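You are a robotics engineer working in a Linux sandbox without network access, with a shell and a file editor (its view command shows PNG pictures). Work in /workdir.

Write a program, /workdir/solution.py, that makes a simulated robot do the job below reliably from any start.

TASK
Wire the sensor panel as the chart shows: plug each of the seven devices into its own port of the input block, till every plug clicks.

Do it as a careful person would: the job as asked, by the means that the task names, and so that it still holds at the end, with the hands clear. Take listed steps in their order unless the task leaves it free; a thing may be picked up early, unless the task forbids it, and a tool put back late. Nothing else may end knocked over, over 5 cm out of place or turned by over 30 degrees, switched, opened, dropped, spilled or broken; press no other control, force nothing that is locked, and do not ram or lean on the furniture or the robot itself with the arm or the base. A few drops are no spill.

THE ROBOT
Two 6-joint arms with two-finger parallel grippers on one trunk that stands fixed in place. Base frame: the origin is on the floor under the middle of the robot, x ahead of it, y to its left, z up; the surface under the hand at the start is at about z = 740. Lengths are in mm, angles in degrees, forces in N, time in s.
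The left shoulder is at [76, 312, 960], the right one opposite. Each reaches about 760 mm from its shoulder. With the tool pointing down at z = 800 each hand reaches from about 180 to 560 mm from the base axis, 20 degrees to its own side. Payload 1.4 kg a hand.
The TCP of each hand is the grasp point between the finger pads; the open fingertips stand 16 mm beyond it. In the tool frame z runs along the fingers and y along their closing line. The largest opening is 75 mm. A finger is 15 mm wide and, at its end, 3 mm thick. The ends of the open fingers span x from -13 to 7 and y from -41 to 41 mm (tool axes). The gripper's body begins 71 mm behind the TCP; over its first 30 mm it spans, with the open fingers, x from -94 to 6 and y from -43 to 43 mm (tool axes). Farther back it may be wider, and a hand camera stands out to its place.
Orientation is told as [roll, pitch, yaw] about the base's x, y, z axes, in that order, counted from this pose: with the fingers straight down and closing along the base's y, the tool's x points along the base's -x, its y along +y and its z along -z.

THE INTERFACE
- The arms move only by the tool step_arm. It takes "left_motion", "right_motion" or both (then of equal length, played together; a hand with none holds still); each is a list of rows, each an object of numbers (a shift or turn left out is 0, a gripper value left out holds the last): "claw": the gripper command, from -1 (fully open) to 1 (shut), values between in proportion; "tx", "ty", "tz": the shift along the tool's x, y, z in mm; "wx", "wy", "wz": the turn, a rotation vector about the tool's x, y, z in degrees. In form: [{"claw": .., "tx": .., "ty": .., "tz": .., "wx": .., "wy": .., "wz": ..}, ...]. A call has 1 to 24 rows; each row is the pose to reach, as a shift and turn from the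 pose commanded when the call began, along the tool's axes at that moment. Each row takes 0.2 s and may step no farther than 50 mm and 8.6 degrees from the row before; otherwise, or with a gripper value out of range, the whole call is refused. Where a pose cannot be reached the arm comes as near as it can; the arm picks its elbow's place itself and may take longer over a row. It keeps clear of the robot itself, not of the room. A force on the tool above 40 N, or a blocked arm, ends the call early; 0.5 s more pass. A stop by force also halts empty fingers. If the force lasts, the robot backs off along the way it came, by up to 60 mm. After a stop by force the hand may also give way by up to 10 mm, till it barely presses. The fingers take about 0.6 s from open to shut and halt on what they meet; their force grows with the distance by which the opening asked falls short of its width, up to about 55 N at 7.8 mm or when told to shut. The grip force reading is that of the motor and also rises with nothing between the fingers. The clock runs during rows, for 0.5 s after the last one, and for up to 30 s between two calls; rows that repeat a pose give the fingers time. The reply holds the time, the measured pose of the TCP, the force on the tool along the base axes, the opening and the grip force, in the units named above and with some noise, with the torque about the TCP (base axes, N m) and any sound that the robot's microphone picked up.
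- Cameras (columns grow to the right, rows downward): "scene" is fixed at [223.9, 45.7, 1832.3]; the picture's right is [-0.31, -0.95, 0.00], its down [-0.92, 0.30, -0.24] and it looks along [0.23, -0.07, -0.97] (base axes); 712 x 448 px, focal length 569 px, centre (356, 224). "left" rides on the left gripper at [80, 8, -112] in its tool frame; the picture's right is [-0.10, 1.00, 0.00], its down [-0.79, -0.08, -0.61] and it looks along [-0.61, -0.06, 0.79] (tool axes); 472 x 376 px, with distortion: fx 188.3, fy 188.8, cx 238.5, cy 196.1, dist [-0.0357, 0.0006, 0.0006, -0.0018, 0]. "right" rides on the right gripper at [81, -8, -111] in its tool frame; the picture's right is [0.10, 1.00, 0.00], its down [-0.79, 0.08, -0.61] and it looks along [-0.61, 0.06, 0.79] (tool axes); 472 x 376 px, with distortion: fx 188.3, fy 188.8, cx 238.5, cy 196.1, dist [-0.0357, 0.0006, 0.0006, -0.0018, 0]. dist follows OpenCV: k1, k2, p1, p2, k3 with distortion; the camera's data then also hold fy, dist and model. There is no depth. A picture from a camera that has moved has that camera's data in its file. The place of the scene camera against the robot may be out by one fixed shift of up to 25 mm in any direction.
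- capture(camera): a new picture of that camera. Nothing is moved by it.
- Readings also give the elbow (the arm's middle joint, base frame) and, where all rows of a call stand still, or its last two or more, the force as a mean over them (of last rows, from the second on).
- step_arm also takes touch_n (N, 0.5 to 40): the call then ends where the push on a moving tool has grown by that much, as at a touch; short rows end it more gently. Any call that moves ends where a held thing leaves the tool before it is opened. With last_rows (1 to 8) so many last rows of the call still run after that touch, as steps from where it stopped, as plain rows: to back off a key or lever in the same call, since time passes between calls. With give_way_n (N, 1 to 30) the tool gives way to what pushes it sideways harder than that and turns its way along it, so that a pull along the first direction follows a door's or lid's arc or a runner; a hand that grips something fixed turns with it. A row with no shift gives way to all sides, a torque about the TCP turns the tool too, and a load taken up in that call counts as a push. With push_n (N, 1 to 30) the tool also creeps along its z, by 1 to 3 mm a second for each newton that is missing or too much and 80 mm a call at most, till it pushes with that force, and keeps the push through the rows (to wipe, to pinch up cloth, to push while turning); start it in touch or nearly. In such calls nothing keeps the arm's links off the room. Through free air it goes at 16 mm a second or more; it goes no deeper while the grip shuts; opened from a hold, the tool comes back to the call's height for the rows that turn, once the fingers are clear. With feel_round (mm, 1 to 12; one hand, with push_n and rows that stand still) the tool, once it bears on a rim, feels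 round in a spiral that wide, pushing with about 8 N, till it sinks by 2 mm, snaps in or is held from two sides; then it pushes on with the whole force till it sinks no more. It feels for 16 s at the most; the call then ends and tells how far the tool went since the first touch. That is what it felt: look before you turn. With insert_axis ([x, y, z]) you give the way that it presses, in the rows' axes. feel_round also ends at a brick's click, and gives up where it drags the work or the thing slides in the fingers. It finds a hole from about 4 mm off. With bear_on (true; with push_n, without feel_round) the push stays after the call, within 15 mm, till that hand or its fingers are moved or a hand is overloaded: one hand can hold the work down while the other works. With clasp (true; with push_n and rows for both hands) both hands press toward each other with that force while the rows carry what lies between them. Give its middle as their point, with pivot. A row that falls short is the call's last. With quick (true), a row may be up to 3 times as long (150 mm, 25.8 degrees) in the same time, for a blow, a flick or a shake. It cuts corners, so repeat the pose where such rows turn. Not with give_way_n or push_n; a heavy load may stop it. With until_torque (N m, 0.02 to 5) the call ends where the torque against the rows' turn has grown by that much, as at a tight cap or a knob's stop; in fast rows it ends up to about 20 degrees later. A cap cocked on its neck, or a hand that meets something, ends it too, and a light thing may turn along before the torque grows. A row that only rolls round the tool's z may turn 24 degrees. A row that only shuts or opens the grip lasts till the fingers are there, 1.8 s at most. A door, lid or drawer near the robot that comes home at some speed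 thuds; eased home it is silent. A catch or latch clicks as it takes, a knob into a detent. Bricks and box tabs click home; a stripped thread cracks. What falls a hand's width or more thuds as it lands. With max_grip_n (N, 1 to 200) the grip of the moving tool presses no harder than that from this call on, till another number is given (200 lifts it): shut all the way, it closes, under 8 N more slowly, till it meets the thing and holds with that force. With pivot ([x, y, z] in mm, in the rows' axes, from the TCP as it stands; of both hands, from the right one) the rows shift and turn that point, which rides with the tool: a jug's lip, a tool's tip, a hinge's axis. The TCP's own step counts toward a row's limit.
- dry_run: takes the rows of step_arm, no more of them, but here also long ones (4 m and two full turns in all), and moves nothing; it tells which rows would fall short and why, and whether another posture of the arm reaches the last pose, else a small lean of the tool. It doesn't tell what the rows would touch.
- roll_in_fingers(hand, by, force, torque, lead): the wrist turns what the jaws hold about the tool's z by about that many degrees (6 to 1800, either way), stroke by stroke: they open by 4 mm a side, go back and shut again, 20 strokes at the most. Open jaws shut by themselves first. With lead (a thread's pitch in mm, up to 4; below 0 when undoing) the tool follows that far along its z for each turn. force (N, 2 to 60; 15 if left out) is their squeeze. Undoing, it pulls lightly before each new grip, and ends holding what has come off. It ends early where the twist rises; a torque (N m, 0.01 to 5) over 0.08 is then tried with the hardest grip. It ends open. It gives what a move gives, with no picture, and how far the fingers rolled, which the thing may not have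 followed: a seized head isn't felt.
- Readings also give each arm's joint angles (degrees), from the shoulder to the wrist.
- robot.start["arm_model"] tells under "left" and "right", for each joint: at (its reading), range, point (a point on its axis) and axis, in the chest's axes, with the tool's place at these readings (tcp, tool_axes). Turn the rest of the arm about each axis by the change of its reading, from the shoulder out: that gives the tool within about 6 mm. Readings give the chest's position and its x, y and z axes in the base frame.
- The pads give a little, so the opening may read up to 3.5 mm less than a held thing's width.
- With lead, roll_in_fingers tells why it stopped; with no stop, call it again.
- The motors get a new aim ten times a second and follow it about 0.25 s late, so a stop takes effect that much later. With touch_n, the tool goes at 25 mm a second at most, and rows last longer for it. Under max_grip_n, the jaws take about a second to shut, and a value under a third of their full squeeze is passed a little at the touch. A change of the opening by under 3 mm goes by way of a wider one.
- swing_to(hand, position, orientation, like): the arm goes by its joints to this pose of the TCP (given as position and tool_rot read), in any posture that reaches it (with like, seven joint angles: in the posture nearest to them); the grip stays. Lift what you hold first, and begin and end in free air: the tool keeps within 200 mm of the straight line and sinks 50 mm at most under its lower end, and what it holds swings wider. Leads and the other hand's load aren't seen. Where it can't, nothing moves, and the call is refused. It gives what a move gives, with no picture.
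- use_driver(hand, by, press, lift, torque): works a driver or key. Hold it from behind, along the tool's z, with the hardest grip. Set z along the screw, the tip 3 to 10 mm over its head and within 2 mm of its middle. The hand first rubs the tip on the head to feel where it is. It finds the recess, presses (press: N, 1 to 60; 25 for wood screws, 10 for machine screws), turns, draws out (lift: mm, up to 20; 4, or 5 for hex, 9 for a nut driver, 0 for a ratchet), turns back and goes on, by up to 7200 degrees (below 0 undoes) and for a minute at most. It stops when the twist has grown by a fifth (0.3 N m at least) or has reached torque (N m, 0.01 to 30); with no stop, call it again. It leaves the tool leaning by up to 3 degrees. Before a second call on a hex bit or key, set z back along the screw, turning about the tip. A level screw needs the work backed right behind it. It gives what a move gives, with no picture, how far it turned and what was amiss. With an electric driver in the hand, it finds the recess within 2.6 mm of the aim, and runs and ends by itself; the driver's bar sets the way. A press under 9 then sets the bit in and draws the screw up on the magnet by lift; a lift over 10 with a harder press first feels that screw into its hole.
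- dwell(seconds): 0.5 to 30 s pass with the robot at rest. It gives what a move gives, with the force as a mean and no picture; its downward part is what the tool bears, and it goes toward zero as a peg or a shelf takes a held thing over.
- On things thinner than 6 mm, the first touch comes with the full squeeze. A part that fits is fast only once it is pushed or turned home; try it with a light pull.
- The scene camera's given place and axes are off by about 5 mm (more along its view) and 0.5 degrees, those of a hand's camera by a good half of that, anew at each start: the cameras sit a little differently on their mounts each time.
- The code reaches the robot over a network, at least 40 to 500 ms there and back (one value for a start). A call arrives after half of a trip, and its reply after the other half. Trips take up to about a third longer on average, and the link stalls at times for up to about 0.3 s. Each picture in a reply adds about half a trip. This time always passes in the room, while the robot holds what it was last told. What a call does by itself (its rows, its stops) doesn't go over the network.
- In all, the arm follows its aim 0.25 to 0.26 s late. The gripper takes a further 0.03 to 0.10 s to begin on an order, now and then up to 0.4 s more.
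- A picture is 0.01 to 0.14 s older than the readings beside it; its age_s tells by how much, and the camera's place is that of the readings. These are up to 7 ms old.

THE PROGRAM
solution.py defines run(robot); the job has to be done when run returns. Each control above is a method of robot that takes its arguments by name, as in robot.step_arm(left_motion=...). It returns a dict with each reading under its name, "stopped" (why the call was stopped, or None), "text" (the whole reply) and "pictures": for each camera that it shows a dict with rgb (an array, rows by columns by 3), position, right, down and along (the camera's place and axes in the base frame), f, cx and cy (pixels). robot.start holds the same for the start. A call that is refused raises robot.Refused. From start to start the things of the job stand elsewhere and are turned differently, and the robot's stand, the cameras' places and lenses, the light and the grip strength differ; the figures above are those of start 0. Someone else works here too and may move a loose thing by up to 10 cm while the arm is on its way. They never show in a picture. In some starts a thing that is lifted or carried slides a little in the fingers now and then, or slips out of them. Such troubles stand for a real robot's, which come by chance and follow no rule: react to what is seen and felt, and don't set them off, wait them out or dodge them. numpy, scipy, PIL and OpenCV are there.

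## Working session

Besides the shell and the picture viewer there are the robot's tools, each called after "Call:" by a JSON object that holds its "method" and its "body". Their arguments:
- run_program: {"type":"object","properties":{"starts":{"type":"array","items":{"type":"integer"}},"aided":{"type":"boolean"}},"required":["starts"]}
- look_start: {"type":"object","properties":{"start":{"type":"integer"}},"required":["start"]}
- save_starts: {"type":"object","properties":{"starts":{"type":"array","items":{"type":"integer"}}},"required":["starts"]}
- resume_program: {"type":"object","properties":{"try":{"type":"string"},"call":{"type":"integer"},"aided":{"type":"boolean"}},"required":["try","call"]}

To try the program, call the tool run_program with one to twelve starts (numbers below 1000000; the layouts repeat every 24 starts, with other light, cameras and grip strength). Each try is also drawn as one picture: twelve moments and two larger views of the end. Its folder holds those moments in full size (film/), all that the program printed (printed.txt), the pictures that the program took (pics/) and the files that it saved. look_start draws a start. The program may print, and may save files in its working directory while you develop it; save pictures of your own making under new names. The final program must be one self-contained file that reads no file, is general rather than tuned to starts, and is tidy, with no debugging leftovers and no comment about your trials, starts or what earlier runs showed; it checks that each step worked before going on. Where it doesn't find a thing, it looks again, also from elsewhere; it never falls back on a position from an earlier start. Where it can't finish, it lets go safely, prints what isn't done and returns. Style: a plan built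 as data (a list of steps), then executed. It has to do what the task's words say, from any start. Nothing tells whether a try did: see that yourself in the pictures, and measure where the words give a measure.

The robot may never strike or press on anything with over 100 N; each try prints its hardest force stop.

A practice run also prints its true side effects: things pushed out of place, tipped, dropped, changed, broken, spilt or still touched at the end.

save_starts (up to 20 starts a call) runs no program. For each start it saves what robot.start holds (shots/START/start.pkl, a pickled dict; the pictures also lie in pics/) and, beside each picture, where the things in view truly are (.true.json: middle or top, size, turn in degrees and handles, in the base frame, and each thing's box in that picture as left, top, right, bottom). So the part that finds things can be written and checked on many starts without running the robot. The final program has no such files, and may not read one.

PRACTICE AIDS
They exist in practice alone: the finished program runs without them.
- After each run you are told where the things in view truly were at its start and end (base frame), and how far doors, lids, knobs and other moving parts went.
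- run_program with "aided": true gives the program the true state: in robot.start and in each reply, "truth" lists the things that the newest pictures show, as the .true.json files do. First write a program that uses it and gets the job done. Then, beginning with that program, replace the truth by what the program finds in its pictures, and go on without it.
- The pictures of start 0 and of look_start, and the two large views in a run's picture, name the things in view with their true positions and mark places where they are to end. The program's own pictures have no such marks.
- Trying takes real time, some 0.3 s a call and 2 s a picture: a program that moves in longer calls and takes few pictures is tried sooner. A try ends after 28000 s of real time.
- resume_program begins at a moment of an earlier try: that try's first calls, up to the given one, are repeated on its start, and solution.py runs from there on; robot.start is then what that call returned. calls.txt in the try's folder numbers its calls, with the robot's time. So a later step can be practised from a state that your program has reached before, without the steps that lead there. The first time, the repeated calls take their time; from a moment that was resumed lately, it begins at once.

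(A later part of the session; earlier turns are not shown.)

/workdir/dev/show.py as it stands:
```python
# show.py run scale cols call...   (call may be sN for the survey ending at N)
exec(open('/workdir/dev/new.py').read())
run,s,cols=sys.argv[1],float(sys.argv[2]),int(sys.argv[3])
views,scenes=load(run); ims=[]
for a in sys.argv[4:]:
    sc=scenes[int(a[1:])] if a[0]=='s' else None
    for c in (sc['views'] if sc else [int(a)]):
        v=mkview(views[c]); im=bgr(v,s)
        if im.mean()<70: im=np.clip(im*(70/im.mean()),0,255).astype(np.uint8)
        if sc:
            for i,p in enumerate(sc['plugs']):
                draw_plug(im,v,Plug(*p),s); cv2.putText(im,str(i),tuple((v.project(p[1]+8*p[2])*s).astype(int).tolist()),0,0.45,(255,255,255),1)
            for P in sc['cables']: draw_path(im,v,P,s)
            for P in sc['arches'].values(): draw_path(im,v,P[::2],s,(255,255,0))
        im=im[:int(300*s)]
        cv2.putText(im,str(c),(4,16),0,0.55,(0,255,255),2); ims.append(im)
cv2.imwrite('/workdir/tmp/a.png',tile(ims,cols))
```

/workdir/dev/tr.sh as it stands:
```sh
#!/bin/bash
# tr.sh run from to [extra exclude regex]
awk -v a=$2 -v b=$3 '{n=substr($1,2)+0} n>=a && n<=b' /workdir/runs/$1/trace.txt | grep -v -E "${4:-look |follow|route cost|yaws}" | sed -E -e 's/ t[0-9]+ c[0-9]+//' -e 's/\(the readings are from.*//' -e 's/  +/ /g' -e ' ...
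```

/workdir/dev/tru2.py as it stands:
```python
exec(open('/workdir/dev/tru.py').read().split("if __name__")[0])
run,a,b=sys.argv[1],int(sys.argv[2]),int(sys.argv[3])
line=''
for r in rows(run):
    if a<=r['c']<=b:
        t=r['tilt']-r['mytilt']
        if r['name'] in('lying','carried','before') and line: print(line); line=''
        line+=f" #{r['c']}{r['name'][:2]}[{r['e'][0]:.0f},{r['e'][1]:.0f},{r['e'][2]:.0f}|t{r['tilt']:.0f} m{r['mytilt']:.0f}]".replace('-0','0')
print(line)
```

```bash
cd /workdir && python3 dev/tru2.py 021_start4 261 300 | cut -c1-200; python3 dev/tru2.py 021_start4 767 815 | cut -c1-200; W=170 dev/tr.sh 021_start4 783 803 'route|yaws'; W=170 dev/tr.sh 021_start4 1496 1506 'look|follow'; W=220 dev/tr.sh 021_start4 1858 1872 'look|route' 
```

```text
 #267ly[-1,1,1|t97 m90] #270ho[-1,0,0|t97 m90] #278ho[-1,0,0|t9 m180]
 #283be[-2,1,-1|t9 m180] #285lo[-2,0,0|t5 m177] #287ho[-2,0,0|t6 m177]
 #293be[-3,0,-1|t8 m180] #295lo[-3,0,0|t13 m177] #297ho[-3,0,1|t13 m177]
 #300be[-3,1,1|t15 m180]
 #776ly[-2,0,1|t98 m90] #779ho[-2,0,1|t98 m90] #787ho[-1,0,0|t9 m180]
 #791be[-3,1,-1|t9 m180] #793lo[-1,0,0|t6 m177] #795ho[-1,0,0|t7 m180]
 #799be[-2,0,-1|t8 m180] #801lo[-1,0,0|t6 m177] #803pr[-1,-3,-4|t6 m177] #805pr[0,-4,-5|t10 m177] #808ho[-1,1,1|t6 m180]
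 #811be[0,0,0|t5 m180] #813lo[-1,0,0|t4 m180] #815pr[-14,0,-2|t20 m167]
#783 follow 1 miss [0.06 -0.08 0.08 -0.05 0.42 0.35] way [-1. 1. 1. -1. -1. -1.] sag [-0.05 -0.18 0.03 -0.27 -0.45 -0.04] stick [0.7 0.9 1. 1.6 1.1 1.1] q [-46. -11. 124.
#784 WATCH sunk [(-32, -354, 25, -41, 30), (-60, -356, 244, -134, 9)]
#785 follow 1 miss [-0.19 0.12 -0.58 0.41 -0.25 -0.26] way [1. 1. -1. -1. 1. 1.] sag [-0.02 -0.2 0.06 -0.27 -0.21 0.13] stick [0.7 0.9 1. 1.6 1. 1.1] q [4. 18. 142. -40. 
#786 WATCH hover [(-26, -331, 8, -31, 90), (64, -128, 85, -124, 9)]
#787 look right share 0.64 surprise [-0.3 -0.5 -0.49 0.06 -0.03 -0.09]
#787 hold gap 14.4 slide -0.0 score 0.56 tip [28.6 0. 28.6]
#787 TRUTH ('hold', 'right', [69.7, -127.9, 84.8], [0.002, 0.001, -1.0], [-0.341, 0.94, 0.001], [494.0, -243.0, 825.0], 9, -124.0, [797.0, 853.0])
#788 follow 1 miss [0. 0.24 0.27 -0.53 0.07 -0.05] way [-1. 1. 1. -1. -1. -1.] sag [-0.1 -0.13 -0.21 -0.06 -0.3 -0. ] stick [0.6 0.9 1. 1.5 1. 1.1] q [3. 21. 142. -43. 77
#789 look right share 0.59 surprise [0.38 -0.25 0.1 -0.02 0.06 0.07]
#789 settle [1.2 1.5 2.8]
#790 follow 1 miss [0.04 -0.19 0.16 0.2 0.06 -0.03] way [-1. 1. 1. -1. 1. 1.] sag [-0.09 -0. -0.07 -0.29 -0.24 -0.02] stick [0.6 1. 1.1 1.6 1. 1.1] q [3. 22. 143. -44. 77
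#790 settle [1.6 0.2 0.9]
#790 before SUPPLY yaw 20.0 ahead -3 tip [-1.4 0.2 6.9]
#791 TRUTH ('before', 'right', [70.5, -128.2, 69.3], [0.004, 0.0, -1.0], [-0.345, 0.939, -0.001], [493.0, -243.0, 810.0], 9, -124.0, [782.0, 838.0])
#792 follow 0 miss [-0.1 0.4 0.3 1.4 0.1 -0. ] way [0. 1. 1. -1. 1. -0.] sag [-0.06 -0.09 0.01 -0.17 -0.19 -0.04] stick [0.6 0.9 1.1 1.6 1. 1.1] q [3. 25. 143. -50. 77. -
#793 look right share 0.55 surprise [0.29 0.45 0.41 -0.05 0.06 0.09]
#793 lowered tip [4.9 -0.1 -1.5] axis [0.04 -0.01 -1. ]
#793 TRUTH ('lowered', 'right', [75.7, -126.4, 60.9], [0.038, 0.004, -0.999], [-0.348, 0.938, -0.009], [500.0, -242.0, 801.0], 6, -124.0, [773.0, 829.0])
#794 follow 0 miss [-0.01 -0.22 -0.03 -0.2 -0.01 -0.02] way [-0. -1. -1. 1. -1. 0.] sag [-0.06 -0.09 0.01 -0.17 -0.19 -0.04] stick [0.6 0.9 1.1 1.6 1. 1.1] q [3. 22. 143.
#795 look right share 0.60 surprise [0.39 0.48 0.08 0.08 0.06 0.06]
#795 hold gap 14.4 slide 0.1 score 0.56 tip [28.7 0. 28.6]
#795 TRUTH ('hold', 'right', [73.0, -126.7, 73.2], [0.028, 0.005, -1.0], [-0.348, 0.937, -0.006], [497.0, -242.0, 813.0], 7, -124.0, [786.0, 841.0])
#796 follow 1 miss [0.07 -0.69 -0.16 -0.37 -0.01 0.29] way [-1. -1. 1. 1. 1. -1.] sag [-0.06 -0.09 0.01 -0.17 -0.19 -0.04] stick [0.6 0.9 1.1 1.6 1. 1.1] q [3. 21. 144. -
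#797 look right share 0.64 surprise [-0.12 0.64 -0.11 0.02 0.08 0.06]
#797 settle [-5.3 1.9 -7.2]
#798 follow 1 miss [-0.08 -0.24 -0.15 0.69 0.05 0.01] way [0. -1. -1. -1. -1. 1.] sag [-0.02 -0.39 -0.06 -0.32 -0.18 0.1 ] stick [0.6 1. 1.1 1.5 1. 1.1] q [3. 21. 144. -4
#798 settle [-0.2 0.6 -1.6]
#798 before SUPPLY yaw 20.0 ahead -7.5 tip [-7.7 0.6 4.4]
#799 TRUTH ('before', 'right', [64.5, -130.0, 66.8], [0.001, -0.002, -1.0], [-0.344, 0.939, -0.002], [488.0, -246.0, 808.0], 8, -124.0, [780.0, 836.0])
#800 follow 0 miss [0.1 0.6 0.1 1.5 0.1 0.1] way [-1. 1. 1. -1. 0. 0.] sag [-0.06 -0.46 -0.12 0.02 -0.14 0.09] stick [0.6 1. 1.1 1.5 1. 1.1] q [3. 25. 144. -51. 76. -11.]
#801 look right share 0.58 surprise [0.03 0.53 0.13 0.01 0.05 0.05]
#801 lowered tip [0.5 -2.2 -0.1] axis [0.04 -0.01 -1. ]
#801 TRUTH ('lowered', 'right', [72.1, -129.8, 62.2], [0.043, 0.001, -0.999], [-0.344, 0.939, -0.014], [496.0, -245.0, 802.0], 6, -124.0, [775.0, 830.0])
#802 pressed 18 0 F [-5.2, -0.2, 17.3] tip [0.5 1.3 -3.9] False
#803 TRUTH ('pressed', 'right', [71.4, -126.7, 58.3], [0.042, 0.002, -0.999], [-0.344, 0.939, -0.013], [497.0, -245.0, 802.0], 6, -124.0, [775.0, 830.0])
#1496 at grip, tool off [2.1 1.9 2.2]
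#1496 held back 34.6 deep -0.2 side 1.9 lean 57 score 0.74
#1496 TRUTH ('lying', 'left', [-152.7, 243.0, 8.0], [-0.021, -1.0, 0.0], [-1.0, 0.021, -0.001], [271.0, 128.0, 748.0], 91, 0.0, [735.0, 761.0])
#1499 hold gap 14.2 slide 1.4 score 0.53 tip [30.3 0. 30.6]
#1499 TRUTH ('hold', 'left', [-150.1, 241.1, 38.8], [-0.023, -1.0, 0.007], [-1.0, 0.023, -0.009], [276.0, 127.0, 778.0], 91, 1.0, [766.0, 791.0])
#1500 WATCH picked [(29, 124, 52, 136, 0), (-20, 18, 52, -169, 3), (-143, 240, 38, 1, 91)]
#1500 hang for [-104. 305. 8.] 4.3 radius 250.0 give 0 [9. -49. 128. 45. 89. 0.]
#1502 WATCH hung [(-141, 373, 317, -158, 1), (-100, 380, 90, 68, 4)]
#1503 call step_arm left F [1.1, -0.9, 4.4] gap 14.2 ["left hand out of reach, approached as far as the arm can: row 11 (row 11: the arm would meet the robot's body; shor
#1504 WATCH sunk [(-136, 371, 250, -158, 2), (-126, 374, 26, 74, 15)]
#1504 yaws [(-20, 0.0), (-25, 0.0), (-15, 0.0), (-30, 0.0), (-10, 0.0), (-35, 0.1)]
#1504 route cost inf length 5.0
#1504 route cost inf length 5.0
#1504 route cost inf length 5.1
#1504 SETBACK BIN C the way to the socket is blocked
#1504 place [-110. 329. 8.] -105 4.1
#1505 call swing_to left F [0.5, -1.1, -0.8] gap 14.2 {'hand': 'left'} []
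#1859 follow 1 miss [0.3 0.5 -0.1 -1.9 -0. 0.2] way [0. 0. 0. 0. 0. 0.] sag [0.02 -0.21 0.11 -0.19 -0.04 0. ] stick [0.7 1. 1. 1.3 0.9 1.2] q [37. -1. 166. -44. 106. 7.] F [-0.8, -1.5, 3.2]
#1860 hold gap 14.2 slide -0.2 score 0.49 tip [31.5 0. 28.7]
#1860 TRUTH ('hold', 'right', [-75.6, -26.3, 81.6], [-0.018, -0.018, -1.0], [-0.338, 0.941, -0.011], [402.0, -93.0, 792.0], 3, -169.0, [765.0, 819.0])
#1861 follow 1 miss [-0.33 -0.24 -0.11 -0.41 -0.68 -0.71] way [1. 1. 1. -1. 1. 1.] sag [0.14 0.02 0.07 -0.62 -0.05 0.09] stick [0.7 1. 1. 1.3 0.9 1.2] q [38. 6. 167. -54. 107. 8.] F [0.9, -1.5, 5.0]
#1862 settle [-2.5 0.1 -1.5]
#1863 follow 1 miss [0.04 -0.31 -0.05 0.2 -0.16 0.21] way [-1. 0. -1. -1. -1. -1.] sag [-0.02 -0.09 0.01 -0.75 -0.34 -0.24] stick [0.7 1. 1. 1.3 0.9 1.2] q [38. 6. 167. -54. 106. 8.] F [-1.7, -0.2, -0.6]
#1863 settle [-1.5 -1. -2.1]
#1863 before 6 yaw 20.0 ahead -3 tip [-4.5 -1. 3.9]
#1864 TRUTH ('before', 'right', [-75.8, -23.3, 66.3], [-0.004, -0.007, -1.0], [-0.341, 0.94, -0.006], [402.0, -93.0, 792.0], 3, -169.0, [765.0, 819.0])
#1865 follow 0 miss [-0.35 0.6 -0.13 0.96 -0.5 -0.03] way [1. 1. 1. -1. -1. 1.] sag [-0.01 -0.22 -0.01 -0.58 -0.38 -0.12] stick [0.7 1. 1. 1.3 0.9 1.2] q [38. 13. 168. -64. 107. 8.] F [-1.3, -2.0, 7.2]
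#1866 lowered tip [-0.1 1.6 -4.1] axis [0.03 0. -1. ]
#1866 TRUTH ('lowered', 'right', [-73.3, -19.8, 58.3], [0.025, 0.011, -1.0], [-0.344, 0.939, 0.002], [402.0, -93.0, 792.0], 3, -169.0, [765.0, 819.0])
#1867 call step_arm right F [1.2, -0.6, 7.3] gap 14.2 ["right hand out of reach, approached as far as the arm can: row 5 (row 5: the arm would meet the robot's body; short by 4.0 mm and 1.0 degrees)"]
#1867 pressed 18 0 F [1.2, -0.6, 7.3] tip [-0.5 0.4 -2. ] False
#1868 TRUTH ('pressed', 'right', [-73.0, -21.0, 56.2], [0.02, 0.015, -1.0], [-0.343, 0.939, 0.008], [402.0, -93.0, 792.0], 3, -169.0, [765.0, 819.0])
#1870 call swing_to right F [0.8, -1.6, -0.2] gap 14.2 {'hand': 'right'} []
#1871 follow 0 miss [0.05 -0.39 -0.29 0.61 -0.26 0.04] way [-0. -1. -1. 1. -1. 1.] sag [-0.01 -0.22 -0.01 -0.58 -0.38 -0.12] stick [0.7 1. 1. 1.3 0.9 1.2] q [38. 4. 168. -54. 107. 8.] F [1.1, -0.8, -8.2]
#1872 hold gap 14.2 slide -0.2 score 0.45 tip [31.3 0. 28.5]
#1872 TRUTH ('hold', 'right', [-75.4, -21.7, 74.5], [0.015, 0.009, -1.0], [-0.342, 0.94, 0.003], [402.0, -93.0, 792.0], 3, -169.0, [765.0, 819.0])
```

```bash
cd /workdir && W=170 dev/tr.sh 021_start8 1604 1632 'route|yaws|follow|TRUTH' | head -40; grep -n "look right" runs/021_start8/trace.txt | awk 'NR%12==0' | cut -c1-110 | head -30; python3 dev/show.py 021_start8 1.0 3 s1604
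```

```text
#1604 look right share 0.55 surprise [-0.06 0.23 0.45 0.11 -0.04 -0.03]
#1604 survey [(0, 'y', 0.67, 22, -275, 17, 114, -25), (1, 'y', 0.57, 33, -304, 8, 22, 0)] {(1, 0): 0.8}
#1604 choices [(([22., -275.]), ([85., 0., 0., 32., 33.]), 4.1), (([33., -304.]), ([100., 15., 180., 20., 33.]), 21.6)]
#1604 chosen [85. 0. 0. 32. 33.]
#1606 look right share 0.65 surprise [0.41 0.04 -0.07 -0.01 -0.05 -0.04]
#1606 refit [-0.14 0.5 -0.22] 1 -24 0.75 0.67
#1608 look right share 0.71 surprise [0.21 -0.27 0.01 -0.04 0.05 -0.02]
#1608 refit [0.2 -0.25 0.14] -1 -24 0.68 0.68
#1608 settle [-2.9 -1.4 1.3]
#1609 settle [-2.2 -1.6 -3.2]
#1611 look right share 0.76 surprise [0.65 0.18 -0.09 0.01 -0.01 0.01]
#1611 at grip, tool off [-1.1 2.5 -0.8]
#1611 held back 32.9 deep 2.1 side -5.0 lean 60 score 0.44
#1614 look right share 0.60 surprise [0.6 0.28 0.46 0.08 -0.14 0.01]
#1614 hold gap 14.3 slide 2.5 score 0.54 tip [31.8 0. 26.8]
#1614 place [-78. -329. 8.] 75 1.8
#1616 look right share 0.00 surprise [0. 0. 0. 0. 0. 0.]
#1616 regrip from lean 60
#1624 look right share 0.00 surprise [0. 0. 0. 0. 0. 0.]
#1624 at grip, tool off [4.9 3.1 6.4]
#1624 held back 37.7 deep -4.6 side 0.1 lean 57 score 0.54
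#1628 look right share 0.93 surprise [-0.47 0.82 0.71 0.23 0.12 0.01]
#1628 at grip, tool off [1.3 0.4 6.9]
#1628 held back 37.7 deep -5.0 side 0.3 lean 57 score 0.57
#1631 look right share 0.85 surprise [-0.49 0.4 0.38 0.12 0.13 -0. ]
#1631 at grip, tool off [-0.8 -3.4 6.8]
#1631 held back 37.6 deep -4.9 side 0.2 lean 57 score 0.57
610:#408 t693 c139 look right share 0.00 surprise [0. 0. 0. 0. 0. 0.]
672:#448 t767 c158 look right share 0.78 surprise [-0.19  0.84  0.89  0.24 -0.01  0.01]
766:#510 t857 c166 look right share 0.69 surprise [ 0.09  0.67  0.22  0.09 -0.04 -0.  ]
822:#545 t919 c185 look right share 0.68 surprise [-0.27  0.05  0.57  0.12  0.15  0.05]
884:#585 t991 c197 look right share 0.71 surprise [-0.02  0.67  0.09  0.05  0.02  0.17]
954:#625 t1064 c218 look right share 0.00 surprise [0. 0. 0. 0. 0. 0.]
1043:#681 t1160 c234 look right share 0.69 surprise [-0.21  0.22 -0.03 -0.    0.09 -0.13]
1094:#713 t1227 c255 look right share 0.53 surprise [-0.06  0.25 -0.19  0.01 -0.07  0.11]
1171:#760 t1297 c263 look right share 0.70 surprise [-0.39  0.23  0.21  0.02  0.05  0.09]
1220:#791 t1362 c283 look right share 0.52 surprise [-0.12 -0.12 -0.31 -0.1  -0.03  0.13]
1419:#926 t1596 c326 look right share 0.52 surprise [-0.28 -0.35 -0.06 -0.01 -0.15  0.11]
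1478:#966 t1667 c339 look right share 0.76 surprise [ 0.08 -0.09  0.02  0.04 -0.03  0.08]
1536:#1001 t1729 c354 look right share 0.86 surprise [-0.16  0.14  0.18  0.05 -0.07  0.06]
1613:#1044 t1802 c368 look right share 0.40 surprise [-0.41 -0.2   0.94 -0.09 -0.25  0.03]
1961:#1276 t2192 c441 look right share 0.57 surprise [ 0.2 -1.   0.1  0.1  0.  -0.2]
2047:#1332 t2265 c449 look right share 0.65 surprise [-0.05 -0.03  0.21  0.05 -0.03 -0.01]
2147:#1404 t2365 c457 look right share 0.56 surprise [-0.04 -0.05 -0.52  0.1   0.14  0.02]
2257:#1490 t2480 c462 look right share 0.80 surprise [-0.01  0.04  0.95  0.14  0.01 -0.05]
2353:#1555 t2558 c469 look right share 0.61 surprise [ 0.15 -0.59 -0.   -0.01  0.08 -0.03]
2433:#1616 t2664 c483 look right share 0.00 surprise [0. 0. 0. 0. 0. 0.]
2530:#1684 t2747 c488 look right share 0.69 surprise [-0.33  0.01  0.02 -0.02  0.1  -0.07]
2610:#1747 t2861 c507 look right share 0.54 surprise [-0.43  0.03 -0.04  0.01  0.08 -0.04]
2686:#1795 t2940 c524 look right share 0.62 surprise [ 0.18 -0.35  0.73 -0.03 -0.01 -0.08]
2770:#1846 t3007 c531 look right share 0.65 surprise [ 0.31 -0.49  0.5   0.01  0.05 -0.  ]
2850:#1899 t3074 c536 look right share 0.85 surprise [-0.05 -0.14  0.04  0.02  0.    0.09]
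2952:#1972 t3166 c542 look right share 0.55 surprise [-0.07 -0.08  0.28 -0.02  0.03  0.05]
3040:#2040 t3286 c559 look right share 0.58 surprise [ 0.71 -0.28  0.19 -0.04  0.04 -0.01]
3143:#2119 t3396 c567 look right share 0.66 surprise [-0.42  0.   -0.15  0.01  0.02 -0.08]
3233:#2186 t3485 c572 look right share 0.76 surprise [ 0.12 -0.11  0.18  0.03 -0.    0.02]
3331:#2254 t3569 c580 look right share 0.62 surprise [-0.09  0.11 -0.04 -0.07 -0.01 -0.05]
```

View /workdir/tmp/a.png

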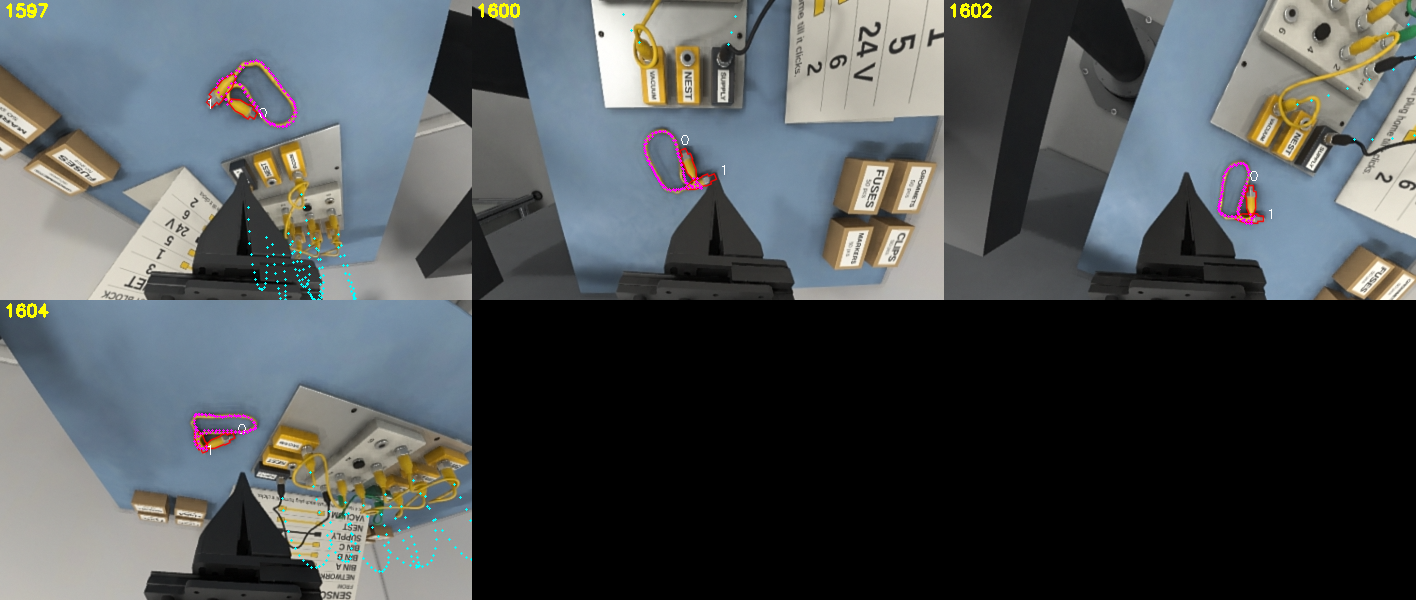

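```bash
cd /workdir && wc -l src/* && cat src/0_head.py src/1_job_data.py src/a_geometry.py src/b_view.py src/g_arm.py
```

```text
   10 src/0_head.py
    6 src/1_job_data.py
   98 src/a_geometry.py
  149 src/b_view.py
   91 src/c_panel.py
   52 src/d_hand.py
  209 src/e_plugs.py
   44 src/f_chain.py
  231 src/g_arm.py
   91 src/h_bench.py
  238 src/i_planning.py
  392 src/j_actions.py
 1611 total
import functools
import itertools
import math
from dataclasses import dataclass, replace

import cv2
import numpy as np
from scipy.spatial import cKDTree
from scipy.spatial.distance import cdist
from scipy.spatial.transform import Rotation

# The chart's rows: device, port. Far ports come first, so that the hand never has to reach past a plugged lead.
WIRING = [('NETWORK', 'NET'), ('SUPPLY', '24 V'), ('BIN B', '1'), ('VACUUM', '2'), ('BIN A', '3'), ('BIN C', '5'), ('NEST', '6')]

ALWAYS_REGRIP = False #DEV
TABLE_Z, TABLE_HALF_WIDTH, AHEAD, MAX_GAP = 740.0, 545.0, 460.0, 75.0


# ---------------------------------------------------------------- geometry

UP = np.array([0.0, 0.0, 1.0])
DOWN_POSE = np.diag([-1.0, 1.0, -1.0])


def unit(v):
    v = np.asarray(v, float)
    return v / (np.linalg.norm(v, axis=-1, keepdims=True) + 1e-12)


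def rot(axis, degrees):
    return cv2.Rodrigues(unit(axis) * math.radians(degrees))[0]


def rotvec(R):
    return Rotation.from_matrix(R).as_rotvec()


def pose(R, p):
    T = np.eye(4)
    T[:3, :3], T[:3, 3] = R, p
    return T


def inv(T):
    return pose(T[:3, :3].T, -T[:3, :3].T @ T[:3, 3])


def placed(T, points):
    return np.asarray(points, float) @ T[:3, :3].T + T[:3, 3]


def shifted(T, by):
    return pose(T[:3, :3], T[:3, 3] + by)


def nudged(T, d):
    """T shifted by d[:3] (mm) and turned about its own origin by d[3:] (radians), in the outer axes."""
    return pose(cv2.Rodrigues(np.asarray(d[3:], float))[0] @ T[:3, :3], T[:3, 3] + d[:3])


def difference(A, B):
    """The nudge that takes A to B."""
    return np.r_[B[:3, 3] - A[:3, 3], rotvec(B[:3, :3] @ A[:3, :3].T)]


def between(A, B, share):
    return nudged(A, share * difference(A, B))


def apart(A, B):
    """Distance (mm) and angle (degrees) between two poses."""
    d = difference(A, B)
    return np.linalg.norm(d[:3]), math.degrees(np.linalg.norm(d[3:]))


def squared_up(columns):
    u, _, vt = np.linalg.svd(np.array(columns, float).T)
    return u @ vt


def tool_axes(yaw, tilt):
    """At yaw 0 the hand's camera is on the robot's side of the fingers; a positive tilt lowers it."""
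    return rot(UP, yaw) @ rot([0, 1, 0], -tilt) @ DOWN_POSE


def glide(A, B, most_mm, most_degrees):
    """Poses from just after A to B. Roll, tilt and yaw change evenly, so the wrist never turns round the back."""
    mm = apart(A, B)[0]
    a, b = Rotation.from_matrix([A[:3, :3] @ DOWN_POSE, B[:3, :3] @ DOWN_POSE]).as_euler('xyz', degrees=True)
    count = max(1, math.ceil(max(mm / most_mm, np.linalg.norm(b - a) / most_degrees)))
    shares = np.arange(1, count + 1)[:, None] / count
    turns = Rotation.from_euler('xyz', a + shares * (b - a), degrees=True).as_matrix() @ DOWN_POSE
    return [pose(R, p) for R, p in zip(turns, A[:3, 3] + shares * (B[:3, 3] - A[:3, 3]))]


def heading(degrees, rise=0.0):
    a, b = np.broadcast_arrays(np.radians(degrees), np.radians(rise))
    return np.stack([np.cos(a) * np.cos(b), np.sin(a) * np.cos(b), np.sin(b)], -1)


def bearing_of(v):
    return math.degrees(math.atan2(v[1], v[0]))


def rise_of(v):
    return math.degrees(math.atan2(v[2], math.hypot(v[0], v[1])))


def grid(*ranges):
    return np.stack(np.meshgrid(*ranges, indexing='ij'), -1).reshape(-1, len(ranges)).astype(float)


def ramp(value, low, high):
    return np.clip((value - low) / (high - low), 0, 1)


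# ---------------------------------------------------------------- pictures

def sample(image, uv):
    flat = uv.reshape(-1, 2).astype(np.float32)
    n = len(flat)
    flat = np.concatenate([flat, np.zeros((1024 - n % 1024, 2), np.float32)]).reshape(-1, 1024, 2)
    out = cv2.remap(image, flat, None, cv2.INTER_LINEAR, borderMode=cv2.BORDER_REPLICATE)
    return out.reshape((-1,) + image.shape[2:])[:n].reshape(uv.shape[:-1] + image.shape[2:])


class View:
    """A picture and the pose T of its camera (camera axes: right, down, along)."""

    def __init__(self, picture):
        self.rgb = np.asarray(picture['rgb'])[:, :, :3].astype(np.float32)
        self.height, self.width = self.rgb.shape[:2]
        self.focus = np.array([picture['f'], picture.get('fy', picture['f'])])
        self.centre = np.array([picture['cx'], picture['cy']])
        self.distortion = [float(k) for k in picture.get('dist', [0] * 5)]
        self.told = pose(squared_up([picture['right'], picture['down'], picture['along']]), picture['position'])
        self.T = self.told
        self.blind = np.zeros((self.height, self.width), bool)
        r, g, b = np.moveaxis(self.rgb, 2, 0)
        total = r + g + b + 40
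        self.channel = {'light': 0.5 * np.log(total), 'yellow': (r + g - 2 * b) / total, 'green': 3 * (g - r) / total}
        table = self.channel['yellow'] < -0.09
        self.table_level = float(np.median(b[table])) if table.sum() > 3000 else None
        self.table_tone = float(np.percentile(self.channel['yellow'][table], 30)) if table.sum() > 3000 else -0.2
        self.tints = {}

    def project(self, points, T=None):
        T = self.T if T is None else T
        Q = (np.asarray(points, float) - T[:3, 3]) @ T[:3, :3]
        z = np.maximum(Q[..., 2], 1e-3)
        x, y = np.clip(Q[..., 0] / z, -2.5, 2.5), np.clip(Q[..., 1] / z, -2.5, 2.5)
        k1, k2, p1, p2, _ = self.distortion
        r2 = np.minimum(x * x + y * y, 6.0)
        g = 1 + k1 * r2 + k2 * r2 * r2
        x, y = x * g + 2 * p1 * x * y + p2 * (r2 + 2 * x * x), y * g + p1 * (r2 + 2 * y * y) + 2 * p2 * x * y
        return np.stack([x, y], -1) * self.focus + self.centre

    def shows(self, uv):
        u, v = np.round(uv[..., 0]).astype(int), np.round(uv[..., 1]).astype(int)
        inside = (u >= 2) & (u < self.width - 2) & (v >= 2) & (v < self.height - 2)
        return inside & ~self.blind[np.clip(v, 0, self.height - 1), np.clip(u, 0, self.width - 1)]

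    def cover(self, bodies, grow, T=None):
        """Mask of the convex bodies (each a set of points), grown by so many pixels."""
        T = self.T if T is None else T
        mask = np.zeros(self.blind.shape, np.uint8)
        for body in bodies:
            uv = self.project(body[(body - T[:3, 3]) @ T[:3, 2] > 5], T)
            if len(uv) > 2:
                cv2.fillConvexPoly(mask, cv2.convexHull(np.round(uv).astype(np.int32)), 1)
        return cv2.dilate(mask, cv2.getStructuringElement(cv2.MORPH_ELLIPSE, (2 * grow + 1,) * 2)) > 0


class Outline:
    """Points on the edges of a known body; a camera's pose is found by laying them on a picture's edges."""

    def __init__(self):
        self.rows, self.boxes = [], []

    def add(self, point, along, out, channel, sign, faces=(UP, -UP), part=''):
        """`sign` is 1 where the channel is higher inside the body, -1 where it is lower, 0 where either may be."""
        self.rows.append((point, along, out, *faces, channel, sign, part))

    def add_box(self, low, high, channel, sign, spacing):
        low, high, eye = np.array(low, float), np.array(high, float), np.eye(3)
        self.boxes.append((low, high))
        for i, sj, sk in itertools.product(range(3), (-1, 1), (-1, 1)):
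            face_j, face_k = sj * eye[(i + 1) % 3], sk * eye[(i + 2) % 3]
            count = round((high[i] - low[i]) / spacing)
            for step in range(1, count):
                point = (low + high) / 2 + (high - low) * ((step / count - 0.5) * eye[i] + (face_j + face_k) / 2)
                self.add(point, eye[i], face_j + face_k, channel, sign, (face_j, face_k))

    def add_dark_disc(self, centre, radius, part=''):
        for out in heading(np.arange(0, 360, 30)):
            self.add(centre + radius * out, np.cross(UP, out), out, 'light', -1, part=part)

    def finish(self):
        (self.point, self.along, self.out, self.face1, self.face2,
         self.channel, self.sign, self.part) = (np.array(column) for column in zip(*self.rows))
        return self

    def distance(self, points):
        """From the body's boxes; below zero inside one."""
        points, nearest = np.ascontiguousarray(points.T, np.float32), np.inf
        for low, high in np.array(self.boxes, np.float32)[..., None]:
            beyond = np.maximum(low - points, points - high)
            nearest = np.minimum(nearest, np.sqrt((np.maximum(beyond, 0) ** 2).sum(0)) + np.minimum(beyond.max(0), 0))
        return nearest

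    def hides(self, eye, points):
        points, hidden = np.ascontiguousarray(points.T, np.float32), False
        per_mm = 1 / (eye[:, None].astype(np.float32) - points + np.float32(1e-4))
        for low, high in np.array(self.boxes, np.float32)[..., None]:
            a, b = (low + 0.3 - points) * per_mm, (high - 0.3 - points) * per_mm
            hidden = hidden | (np.maximum(np.minimum(a, b).max(0), 0) < np.minimum(np.maximum(a, b).min(0), 1))
        return hidden

    def match(self, view, T, reach, without=()):
        """The points in sight, their pixels and normals, how far off along these an edge is seen, and whether one is."""
        ray = unit(T[:3, 3] - self.point)
        f1, f2 = (ray * self.face1).sum(1), (ray * self.face2).sum(1)
        use = np.where(self.sign == 0, np.maximum(f1, f2) > 0.05, (f1 * f2 < 0) & (np.maximum(f1, f2) > 0.2))
        uv = view.project(self.point, T)
        use &= view.shows(uv) & (ray @ T[:3, 2] < -0.3) & ~np.isin(self.part, list(without))
        use[use] = ~self.hides(T[:3, 3], self.point[use])
        index, uv = np.flatnonzero(use), uv[use]
        normal = unit(view.project(self.point[index] + 0.5 * self.along[index], T) - uv)[:, ::-1] * [1, -1]
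        normal *= np.sign(((view.project(self.point[index] + 0.5 * self.out[index], T) - uv) * normal).sum(1))[:, None]
        steps = np.arange(-reach - 1.5, reach + 1.6, 0.5)
        spots = uv[:, None] + normal[:, None] * steps[:, None]
        profile = np.zeros(spots.shape[:2], np.float32)
        for name, image in view.channel.items():
            rows = self.channel[index] == name
            profile[rows] = sample(image, spots[rows])
        drop, sign = profile[:, :-4] - profile[:, 4:], self.sign[index][:, None]
        drop = np.where(sign == 0, np.abs(drop), drop * sign)
        middle = drop[:, 1:-1]
        peak = (middle >= drop[:, :-2]) & (middle > drop[:, 2:]) & (middle > 0.045)
        score = peak * np.sqrt(np.abs(middle)) * (1 - 0.5 * (steps[3:-3] / reach) ** 2)
        i, k = np.arange(len(index)), score.argmax(1)
        a, b, c = drop[i, k], drop[i, k + 1], drop[i, k + 2]
        offset = steps[k + 3] + 0.25 * (a - c) / np.minimum(a - 2 * b + c, -1e-6)
        return index, uv, normal, offset, (score[i, k] > 0) & view.shows(spots[i, k + 3])

    def track(self, view, T, reaches, spread, without=()):
        """The fitted camera pose, the share of edge points that it explains, and its information matrix."""
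        start, prior = T, np.repeat(spread, 3) ** -2.0
        for reach in reaches:
            index, uv, normal, offset, found = self.match(view, T, reach, without)
            if found.sum() < 25:
                return start, 0.0, np.zeros((6, 6))
            points, seen, normal = self.point[index[found]], (uv + normal * offset[:, None])[found], normal[found]
            now = view.project(points, T)
            error = ((seen - now) * normal).sum(1)
            J = np.stack([((view.project(points, nudged(T, d)) - now) * normal).sum(1) for d in np.eye(6) * 1e-4], 1) * 1e4
            moved, step = difference(start, T), np.zeros(6)
            for _ in range(4):
                weight = 0.5 / (1 + ((error - J @ step) / max(0.4, 0.25 * reach)) ** 2) ** 2
                information = J.T @ (J * weight[:, None])
                step = np.linalg.solve(information + np.diag(prior), J.T @ (weight * error) - prior * moved)
            T = nudged(T, step)
        return T, float((np.abs(error - J @ step) < 0.8).sum() / len(index)), information


class Arm:
    """One arm. Its readings are off by degrees, so each picture of the panel teaches a model of where it truly is.

    Poses that go in and out of this class are true ones, in the panel's frame.
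    """

    LINK_MASS = np.array([1.5, 1.0, 0.45, 0.35, 0.8])
    YIELD = np.degrees(1 / np.array([80, 80, 80, 40, 10, 10]))      # degrees per N m
    MOST_LEAD = 120.0       # an aim that is farther from the hand counts as a blocked arm
    IDLE_FRICTION = np.array([0.42, 0.33, 0.38, 0.68, 0.72, 0.78])      # degrees by which an unloaded joint trails its aim
    # Prior spread of the model: the panel's place; each joint's offset, flex under load and play; the camera's mount.
    SPREAD = np.r_[25, 25, 8, 0.008, 0.008, 0.08, np.radians([1, 1.5, 1.5, 3, 3, 3]), np.radians([0.01, 0.15, 0.3, 0.8, 0.8, 0.01]),
                   np.radians([0.15] * 6), [1.5] * 3, [0.005] * 3]

    def __init__(self, robot, side):
        self.robot, self.side, self.sign = robot, side, 1 if side == 'left' else -1
        self.chain = Chain(robot.start, side)
        self.base = pose(np.eye(3), [-AHEAD, 0, -TABLE_Z])      # the robot's base in the panel's frame
        self.model, self.sightings, self.drift = np.zeros(len(self.SPREAD)), [], np.zeros(6)
        self.sag, self.stickiness = np.zeros(6), np.ones(6)
        self.table_level = 120.0
        self.aim, self.aim_is_sure, self.clicked = None, False, False
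        self.take(robot.start)
        self.rest = np.array([0.0, 20, 115, 60, 90, 0])
        self.told_mount = self.mount = inv(self.reading) @ View(robot.start['pictures'][side]).told

    def take(self, reply):
        turn = Rotation.from_euler('xyz', reply[self.side + '_tool_rot'], degrees=True).as_matrix()
        self.reading = pose(turn @ DOWN_POSE, reply[self.side + '_position'])
        self.aim = self.reading if self.aim is None else self.aim
        self.gap = reply[self.side + '_finger_gap']
        self.joints = list(reply[self.side + '_joint angles'])
        self.q = self.chain.solve(self.reading, np.array(self.joints)[Chain.JOINTS], 0)[0]
        self.trail = self.chain.solve(self.aim, self.q, 0)[0] - self.q

    # ---- where the hand truly is

    def load(self, q):
        """Rough torque of the arm's weight on each joint."""
        F, P, A = self.chain.forward(q)
        lever = np.array([(P[1] + P[2]) / 2, (P[2] + P[3]) / 2, (P[3] + P[4]) / 2, P[4], 0.7 * P[5] + 0.3 * F[:3, 3]]) - P[:, None]
        reach = lever[..., 0] * A[:, None, 1] - lever[..., 1] * A[:, None, 0]
        return np.triu(reach, -1) @ self.LINK_MASS * 9.81e-3

    def camera(self, q, play, with_jacobian=False):
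        m, load = self.model, self.load(q)
        F, P, A = self.chain.forward(q + np.degrees(m[6:12] + m[12:18] * load + m[18:24] * play))
        B = nudged(np.eye(4), m[:6]) @ self.base
        C = B @ F @ self.mount @ nudged(np.eye(4), m[24:])
        if not with_jacobian:
            return C
        A, R, eye, zero = A @ B[:3, :3].T, C[:3, :3], np.eye(3), np.zeros((3, 3))
        joints = np.vstack([np.cross(A, C[:3, 3] - placed(B, P)).T, A.T])
        return C, np.hstack([np.block([[eye, np.cross(eye, C[:3, 3] - m[:3]).T], [zero, eye]]),
                             joints, joints * load, joints * play, np.block([[R, zero], [zero, R]])])

    def learn(self, T, information):
        covariance = 0.4 * np.linalg.inv(information + 1e-6 * np.eye(6)) + np.diag([0.5] * 3 + [0.003] * 3) ** 2
        self.sightings.append((self.q, self.play(), T, np.linalg.inv(covariance)))
        for _ in range(4 if len(self.sightings) < 4 else 1):
            H = np.diag(self.SPREAD ** -2.0)
            g = -H @ self.model
            for q, play, seen, weight in self.sightings[:8] + self.sightings[8:][-60:]:
                C, J = self.camera(q, play, True)
                error = difference(C, seen)
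                weight = weight / (1 + (len(self.sightings) > 3) * (error @ weight @ error) / 25)
                H, g = H + J.T @ weight @ J, g + J.T @ weight @ error
            self.model = self.model + np.linalg.solve(H, g)

    def play(self):
        return np.clip(self.trail / 0.5, -1, 1)

    def tool(self, q=None):
        camera = self.camera(self.q, self.play()) if q is None else self.camera(q, np.zeros(6))
        return nudged(camera, self.drift) @ inv(self.mount)

    def joints_for(self, T, q=None, margin=4.0):
        """Joint readings that put the tool at T, or None."""
        q = self.q if q is None else q
        for allowed in (30, 5, 1):
            q, miss = self.chain.solve(self.chain.forward(q)[0] @ inv(self.tool(q)) @ T, q, margin)
            if miss > allowed:
                return None
        return q if self.overhang(q) < max(-5, self.overhang(self.q) + 1) else None

    def overhang(self, q):
        """How far elbow or wrist stand out over the table's side, where a wall may be."""
        joints = placed(self.base, self.chain.forward(q)[1][2:])
        return (np.abs(joints[:, 1]) + [55, 42, 42, 42]).max() - TABLE_HALF_WIDTH

    # ---- looking

    def snapshot(self):
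        view = View(self.robot.capture(camera=self.side)['pictures'][self.side])
        view.blind = view.cover(hand_silhouette(self.gap), 2, self.mount)
        view.table_level = self.table_level = view.table_level or self.table_level
        q = self.chain.solve(view.told @ inv(self.told_mount), self.q, 0)[0]
        self.q, self.trail = q, self.trail + self.q - q
        return view

    def look(self, without=()):
        """A picture with the true pose of its camera; `without` names sockets that are plugged."""
        view = self.snapshot()
        expected = self.camera(self.q, self.play())
        if len(self.sightings) < 4:
            T, share, information = lock_on_panel(view, expected, without)
        else:
            spread = (3, 0.015) if len(self.sightings) < 8 else (1.2, 0.005)
            T, share, information = PANEL.track(view, expected, [5, 4, 3, 2, 2], spread, without)
            if 0 < share < 0.5:
                wider = PANEL.track(view, expected, [12, 10, 8, 6, 4, 3, 2, 2], (6, 0.03), without)
                T, share, information = wider if wider[1] > share + 0.15 else (T, share, information)
        view.locked, self.drift = share > (0.6 if len(self.sightings) < 4 else 0.42), np.zeros(6)
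        if view.locked:
            self.learn(T, information)
            self.drift = difference(self.camera(self.q, self.play()), T)
        view.T = nudged(self.camera(self.q, self.play()), self.drift)
        note(f'look {self.side} share {share:.2f} surprise', difference(expected, T) * [1, 1, 1, 57.3, 57.3, 57.3]); keep(self, view) #DEV
        return view

    def find_fingers(self, views):
        """Corrects the camera's mount from pictures of the open fingers. Tells whether they were seen."""
        outline, fits = finger_outline(self.gap), []
        for view in views:
            view.blind = np.zeros_like(view.blind)
            fits.append(outline.track(view, self.told_mount, [9, 8, 6, 5, 4, 3, 2, 2], (3, 0.004)))
        offsets = [difference(self.told_mount, T) for T, share, _ in fits if share > 0.6]
        note('fingers', [(round(f[1], 2), difference(self.told_mount, f[0])[:3]) for f in fits]) #DEV
        if offsets:
            self.mount = nudged(self.told_mount, np.median(offsets, 0))
        return bool(offsets)

    # ---- moving

    def confirm_aim(self):
        """Rows count from the robot's commanded pose, which no reading tells. A swing to where the hand is sets it."""
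        angles = Rotation.from_matrix(self.reading[:3, :3] @ DOWN_POSE).as_euler('xyz', degrees=True)
        try:
            reply = self.robot.swing_to(hand=self.side, position=self.reading[:3, 3].tolist(), orientation=angles.tolist(), like=self.joints)
        except self.robot.Refused as why:
            note('swing refused', why) #DEV
            return
        self.aim, self.aim_is_sure = self.reading, not reply['stopped']
        self.take(reply)

    def send(self, aims, gap=None, **options):
        """Plays the aims (poses as the robot reads them), split into rows of allowed length. Returns the last reply."""
        poses = [self.aim]
        for aim in aims:
            last, (mm, degrees) = poses[-1], apart(poses[-1], aim)
            parts = math.ceil(max(mm / 48, degrees / 8.3, 1e-6))
            poses += [between(last, aim, (i + 1) / parts) for i in range(parts)]
        for first in range(1, len(poses), 24):
            part = poses[first:first + 24]
            rows = [dict(zip(('tx', 'ty', 'tz', 'wx', 'wy', 'wz'), np.r_[D[:3, 3], np.degrees(rotvec(D[:3, :3]))].round(4).tolist()))
                    for D in inv(self.aim) @ np.array(part)]
            if gap is not None:
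                rows = [{**row, 'claw': float(np.clip(1 - 2 * gap / MAX_GAP, -1, 1))} for row in rows]
            reply = self.robot.step_arm(**{self.side + '_motion': rows}, **options)
            reply['cut'] = bool(reply['stopped']) or 'out of reach' in reply['text']
            self.aim, self.aim_is_sure = (None, False) if reply['cut'] else (part[-1], self.aim_is_sure)
            self.take(reply)
            self.clicked = self.clicked or 'snap' in reply['text']
            if reply['cut']:
                break
        return reply

    def friction(self, q, torque=0.0):
        """Degrees by which each joint trails a moving aim."""
        return self.stickiness * (self.IDLE_FRICTION + 0.16 * self.YIELD * np.abs(self.load(q) + torque))

    def aim_at(self, q):
        return self.chain.forward(np.clip(q + self.sag, self.chain.low + 1, self.chain.high - 1))[0]

    def follow(self, path, gap=None, speed=1.0, free=True, **options):
        """Goes through the joint waypoints, each joint's aim leading by its friction. `free`: it ends in free air."""
        if not self.aim_is_sure:
            self.confirm_aim()
        aims, before = [], self.q
        for q in path:
            step = q - before
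            mm, degrees = apart(self.chain.forward(before)[0], self.chain.forward(q)[0])
            count = max(1, math.ceil(max(mm / 42, degrees / 7.5, np.abs(step).max() / 9) / speed))
            way = np.clip(step / 0.12, -1, 1)
            lead = way * self.friction(q)
            aims += [self.aim_at(before + share * step + lead) for share in np.arange(1, count + 1) / count]
            before = q
        reply = self.send(aims + aims[-1:], gap, **options)
        miss = np.clip(before - self.q, -1, 1)
        note('  follow', int(free), 'miss', before - self.q, 'way', way.round(), 'sag', self.sag, 'stick', self.stickiness, 'q', self.q.round(), 'F', reply[self.side + '_ft_force']); _dump(('move', dict(call=_DEV['calls'], side=self.side, free=free, cut=reply['cut'], q=self.q, goal=before, way=way, step=step, trail=self.trail, load=self.load(self.q), F=reply[self.side + '_ft_force']))) #DEV
        if free and not reply['cut']:
            self.sag = np.clip(0.9 * self.sag + 0.45 * miss, -1.5, 1.5)
            self.stickiness = np.clip(self.stickiness + 0.08 * miss * way, 0.6, 1.6)
        return reply

    def leaning(self, T, point, force):
        """The aim that holds the tool at T while its `point` presses with this force: the joints are springs."""
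        q = self.joints_for(T, margin=1.0)
        q = self.q if q is None else q
        F, origins, axes = self.chain.forward(q)
        torque = np.cross(axes, placed(F, point) - origins) @ (self.base[:3, :3].T @ force) / 1000
        aims = (self.aim_at(q + share * self.YIELD * torque) for share in np.arange(1, 0, -0.04))
        return next((aim for aim in aims if apart(aim, self.reading)[0] < self.MOST_LEAD), self.aim)

    def ease_through(self, aims, rows):
        stops = [self.aim, *aims]
        return self.send([between(a, b, share) for a, b in zip(stops, aims) for share in np.arange(1, rows + 1) / rows] + aims[-1:] * 2)

    def relax(self):
        return self.ease_through([self.aim_at(self.q)], 3)

    def straight(self, A, B, q):
        """Joint waypoints along the straight line from A to B, or None."""
        path = []
        for T in glide(A, B, 40, 15):
            q = self.joints_for(T, q, margin=2.5)
            if q is None:
                return None
            path.append(q)
        return path

    def line(self, T, **options):
        """Goes straight to T. Tells whether the move ran to its end."""
        path = self.straight(self.tool(), T, self.q)
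        if path is None: note('line unreachable') #DEV
        return path is not None and not self.follow(path, **options)['cut']

    def grip(self, gap, **options):
        return self.send([self.aim] * 3, gap, **options)
```

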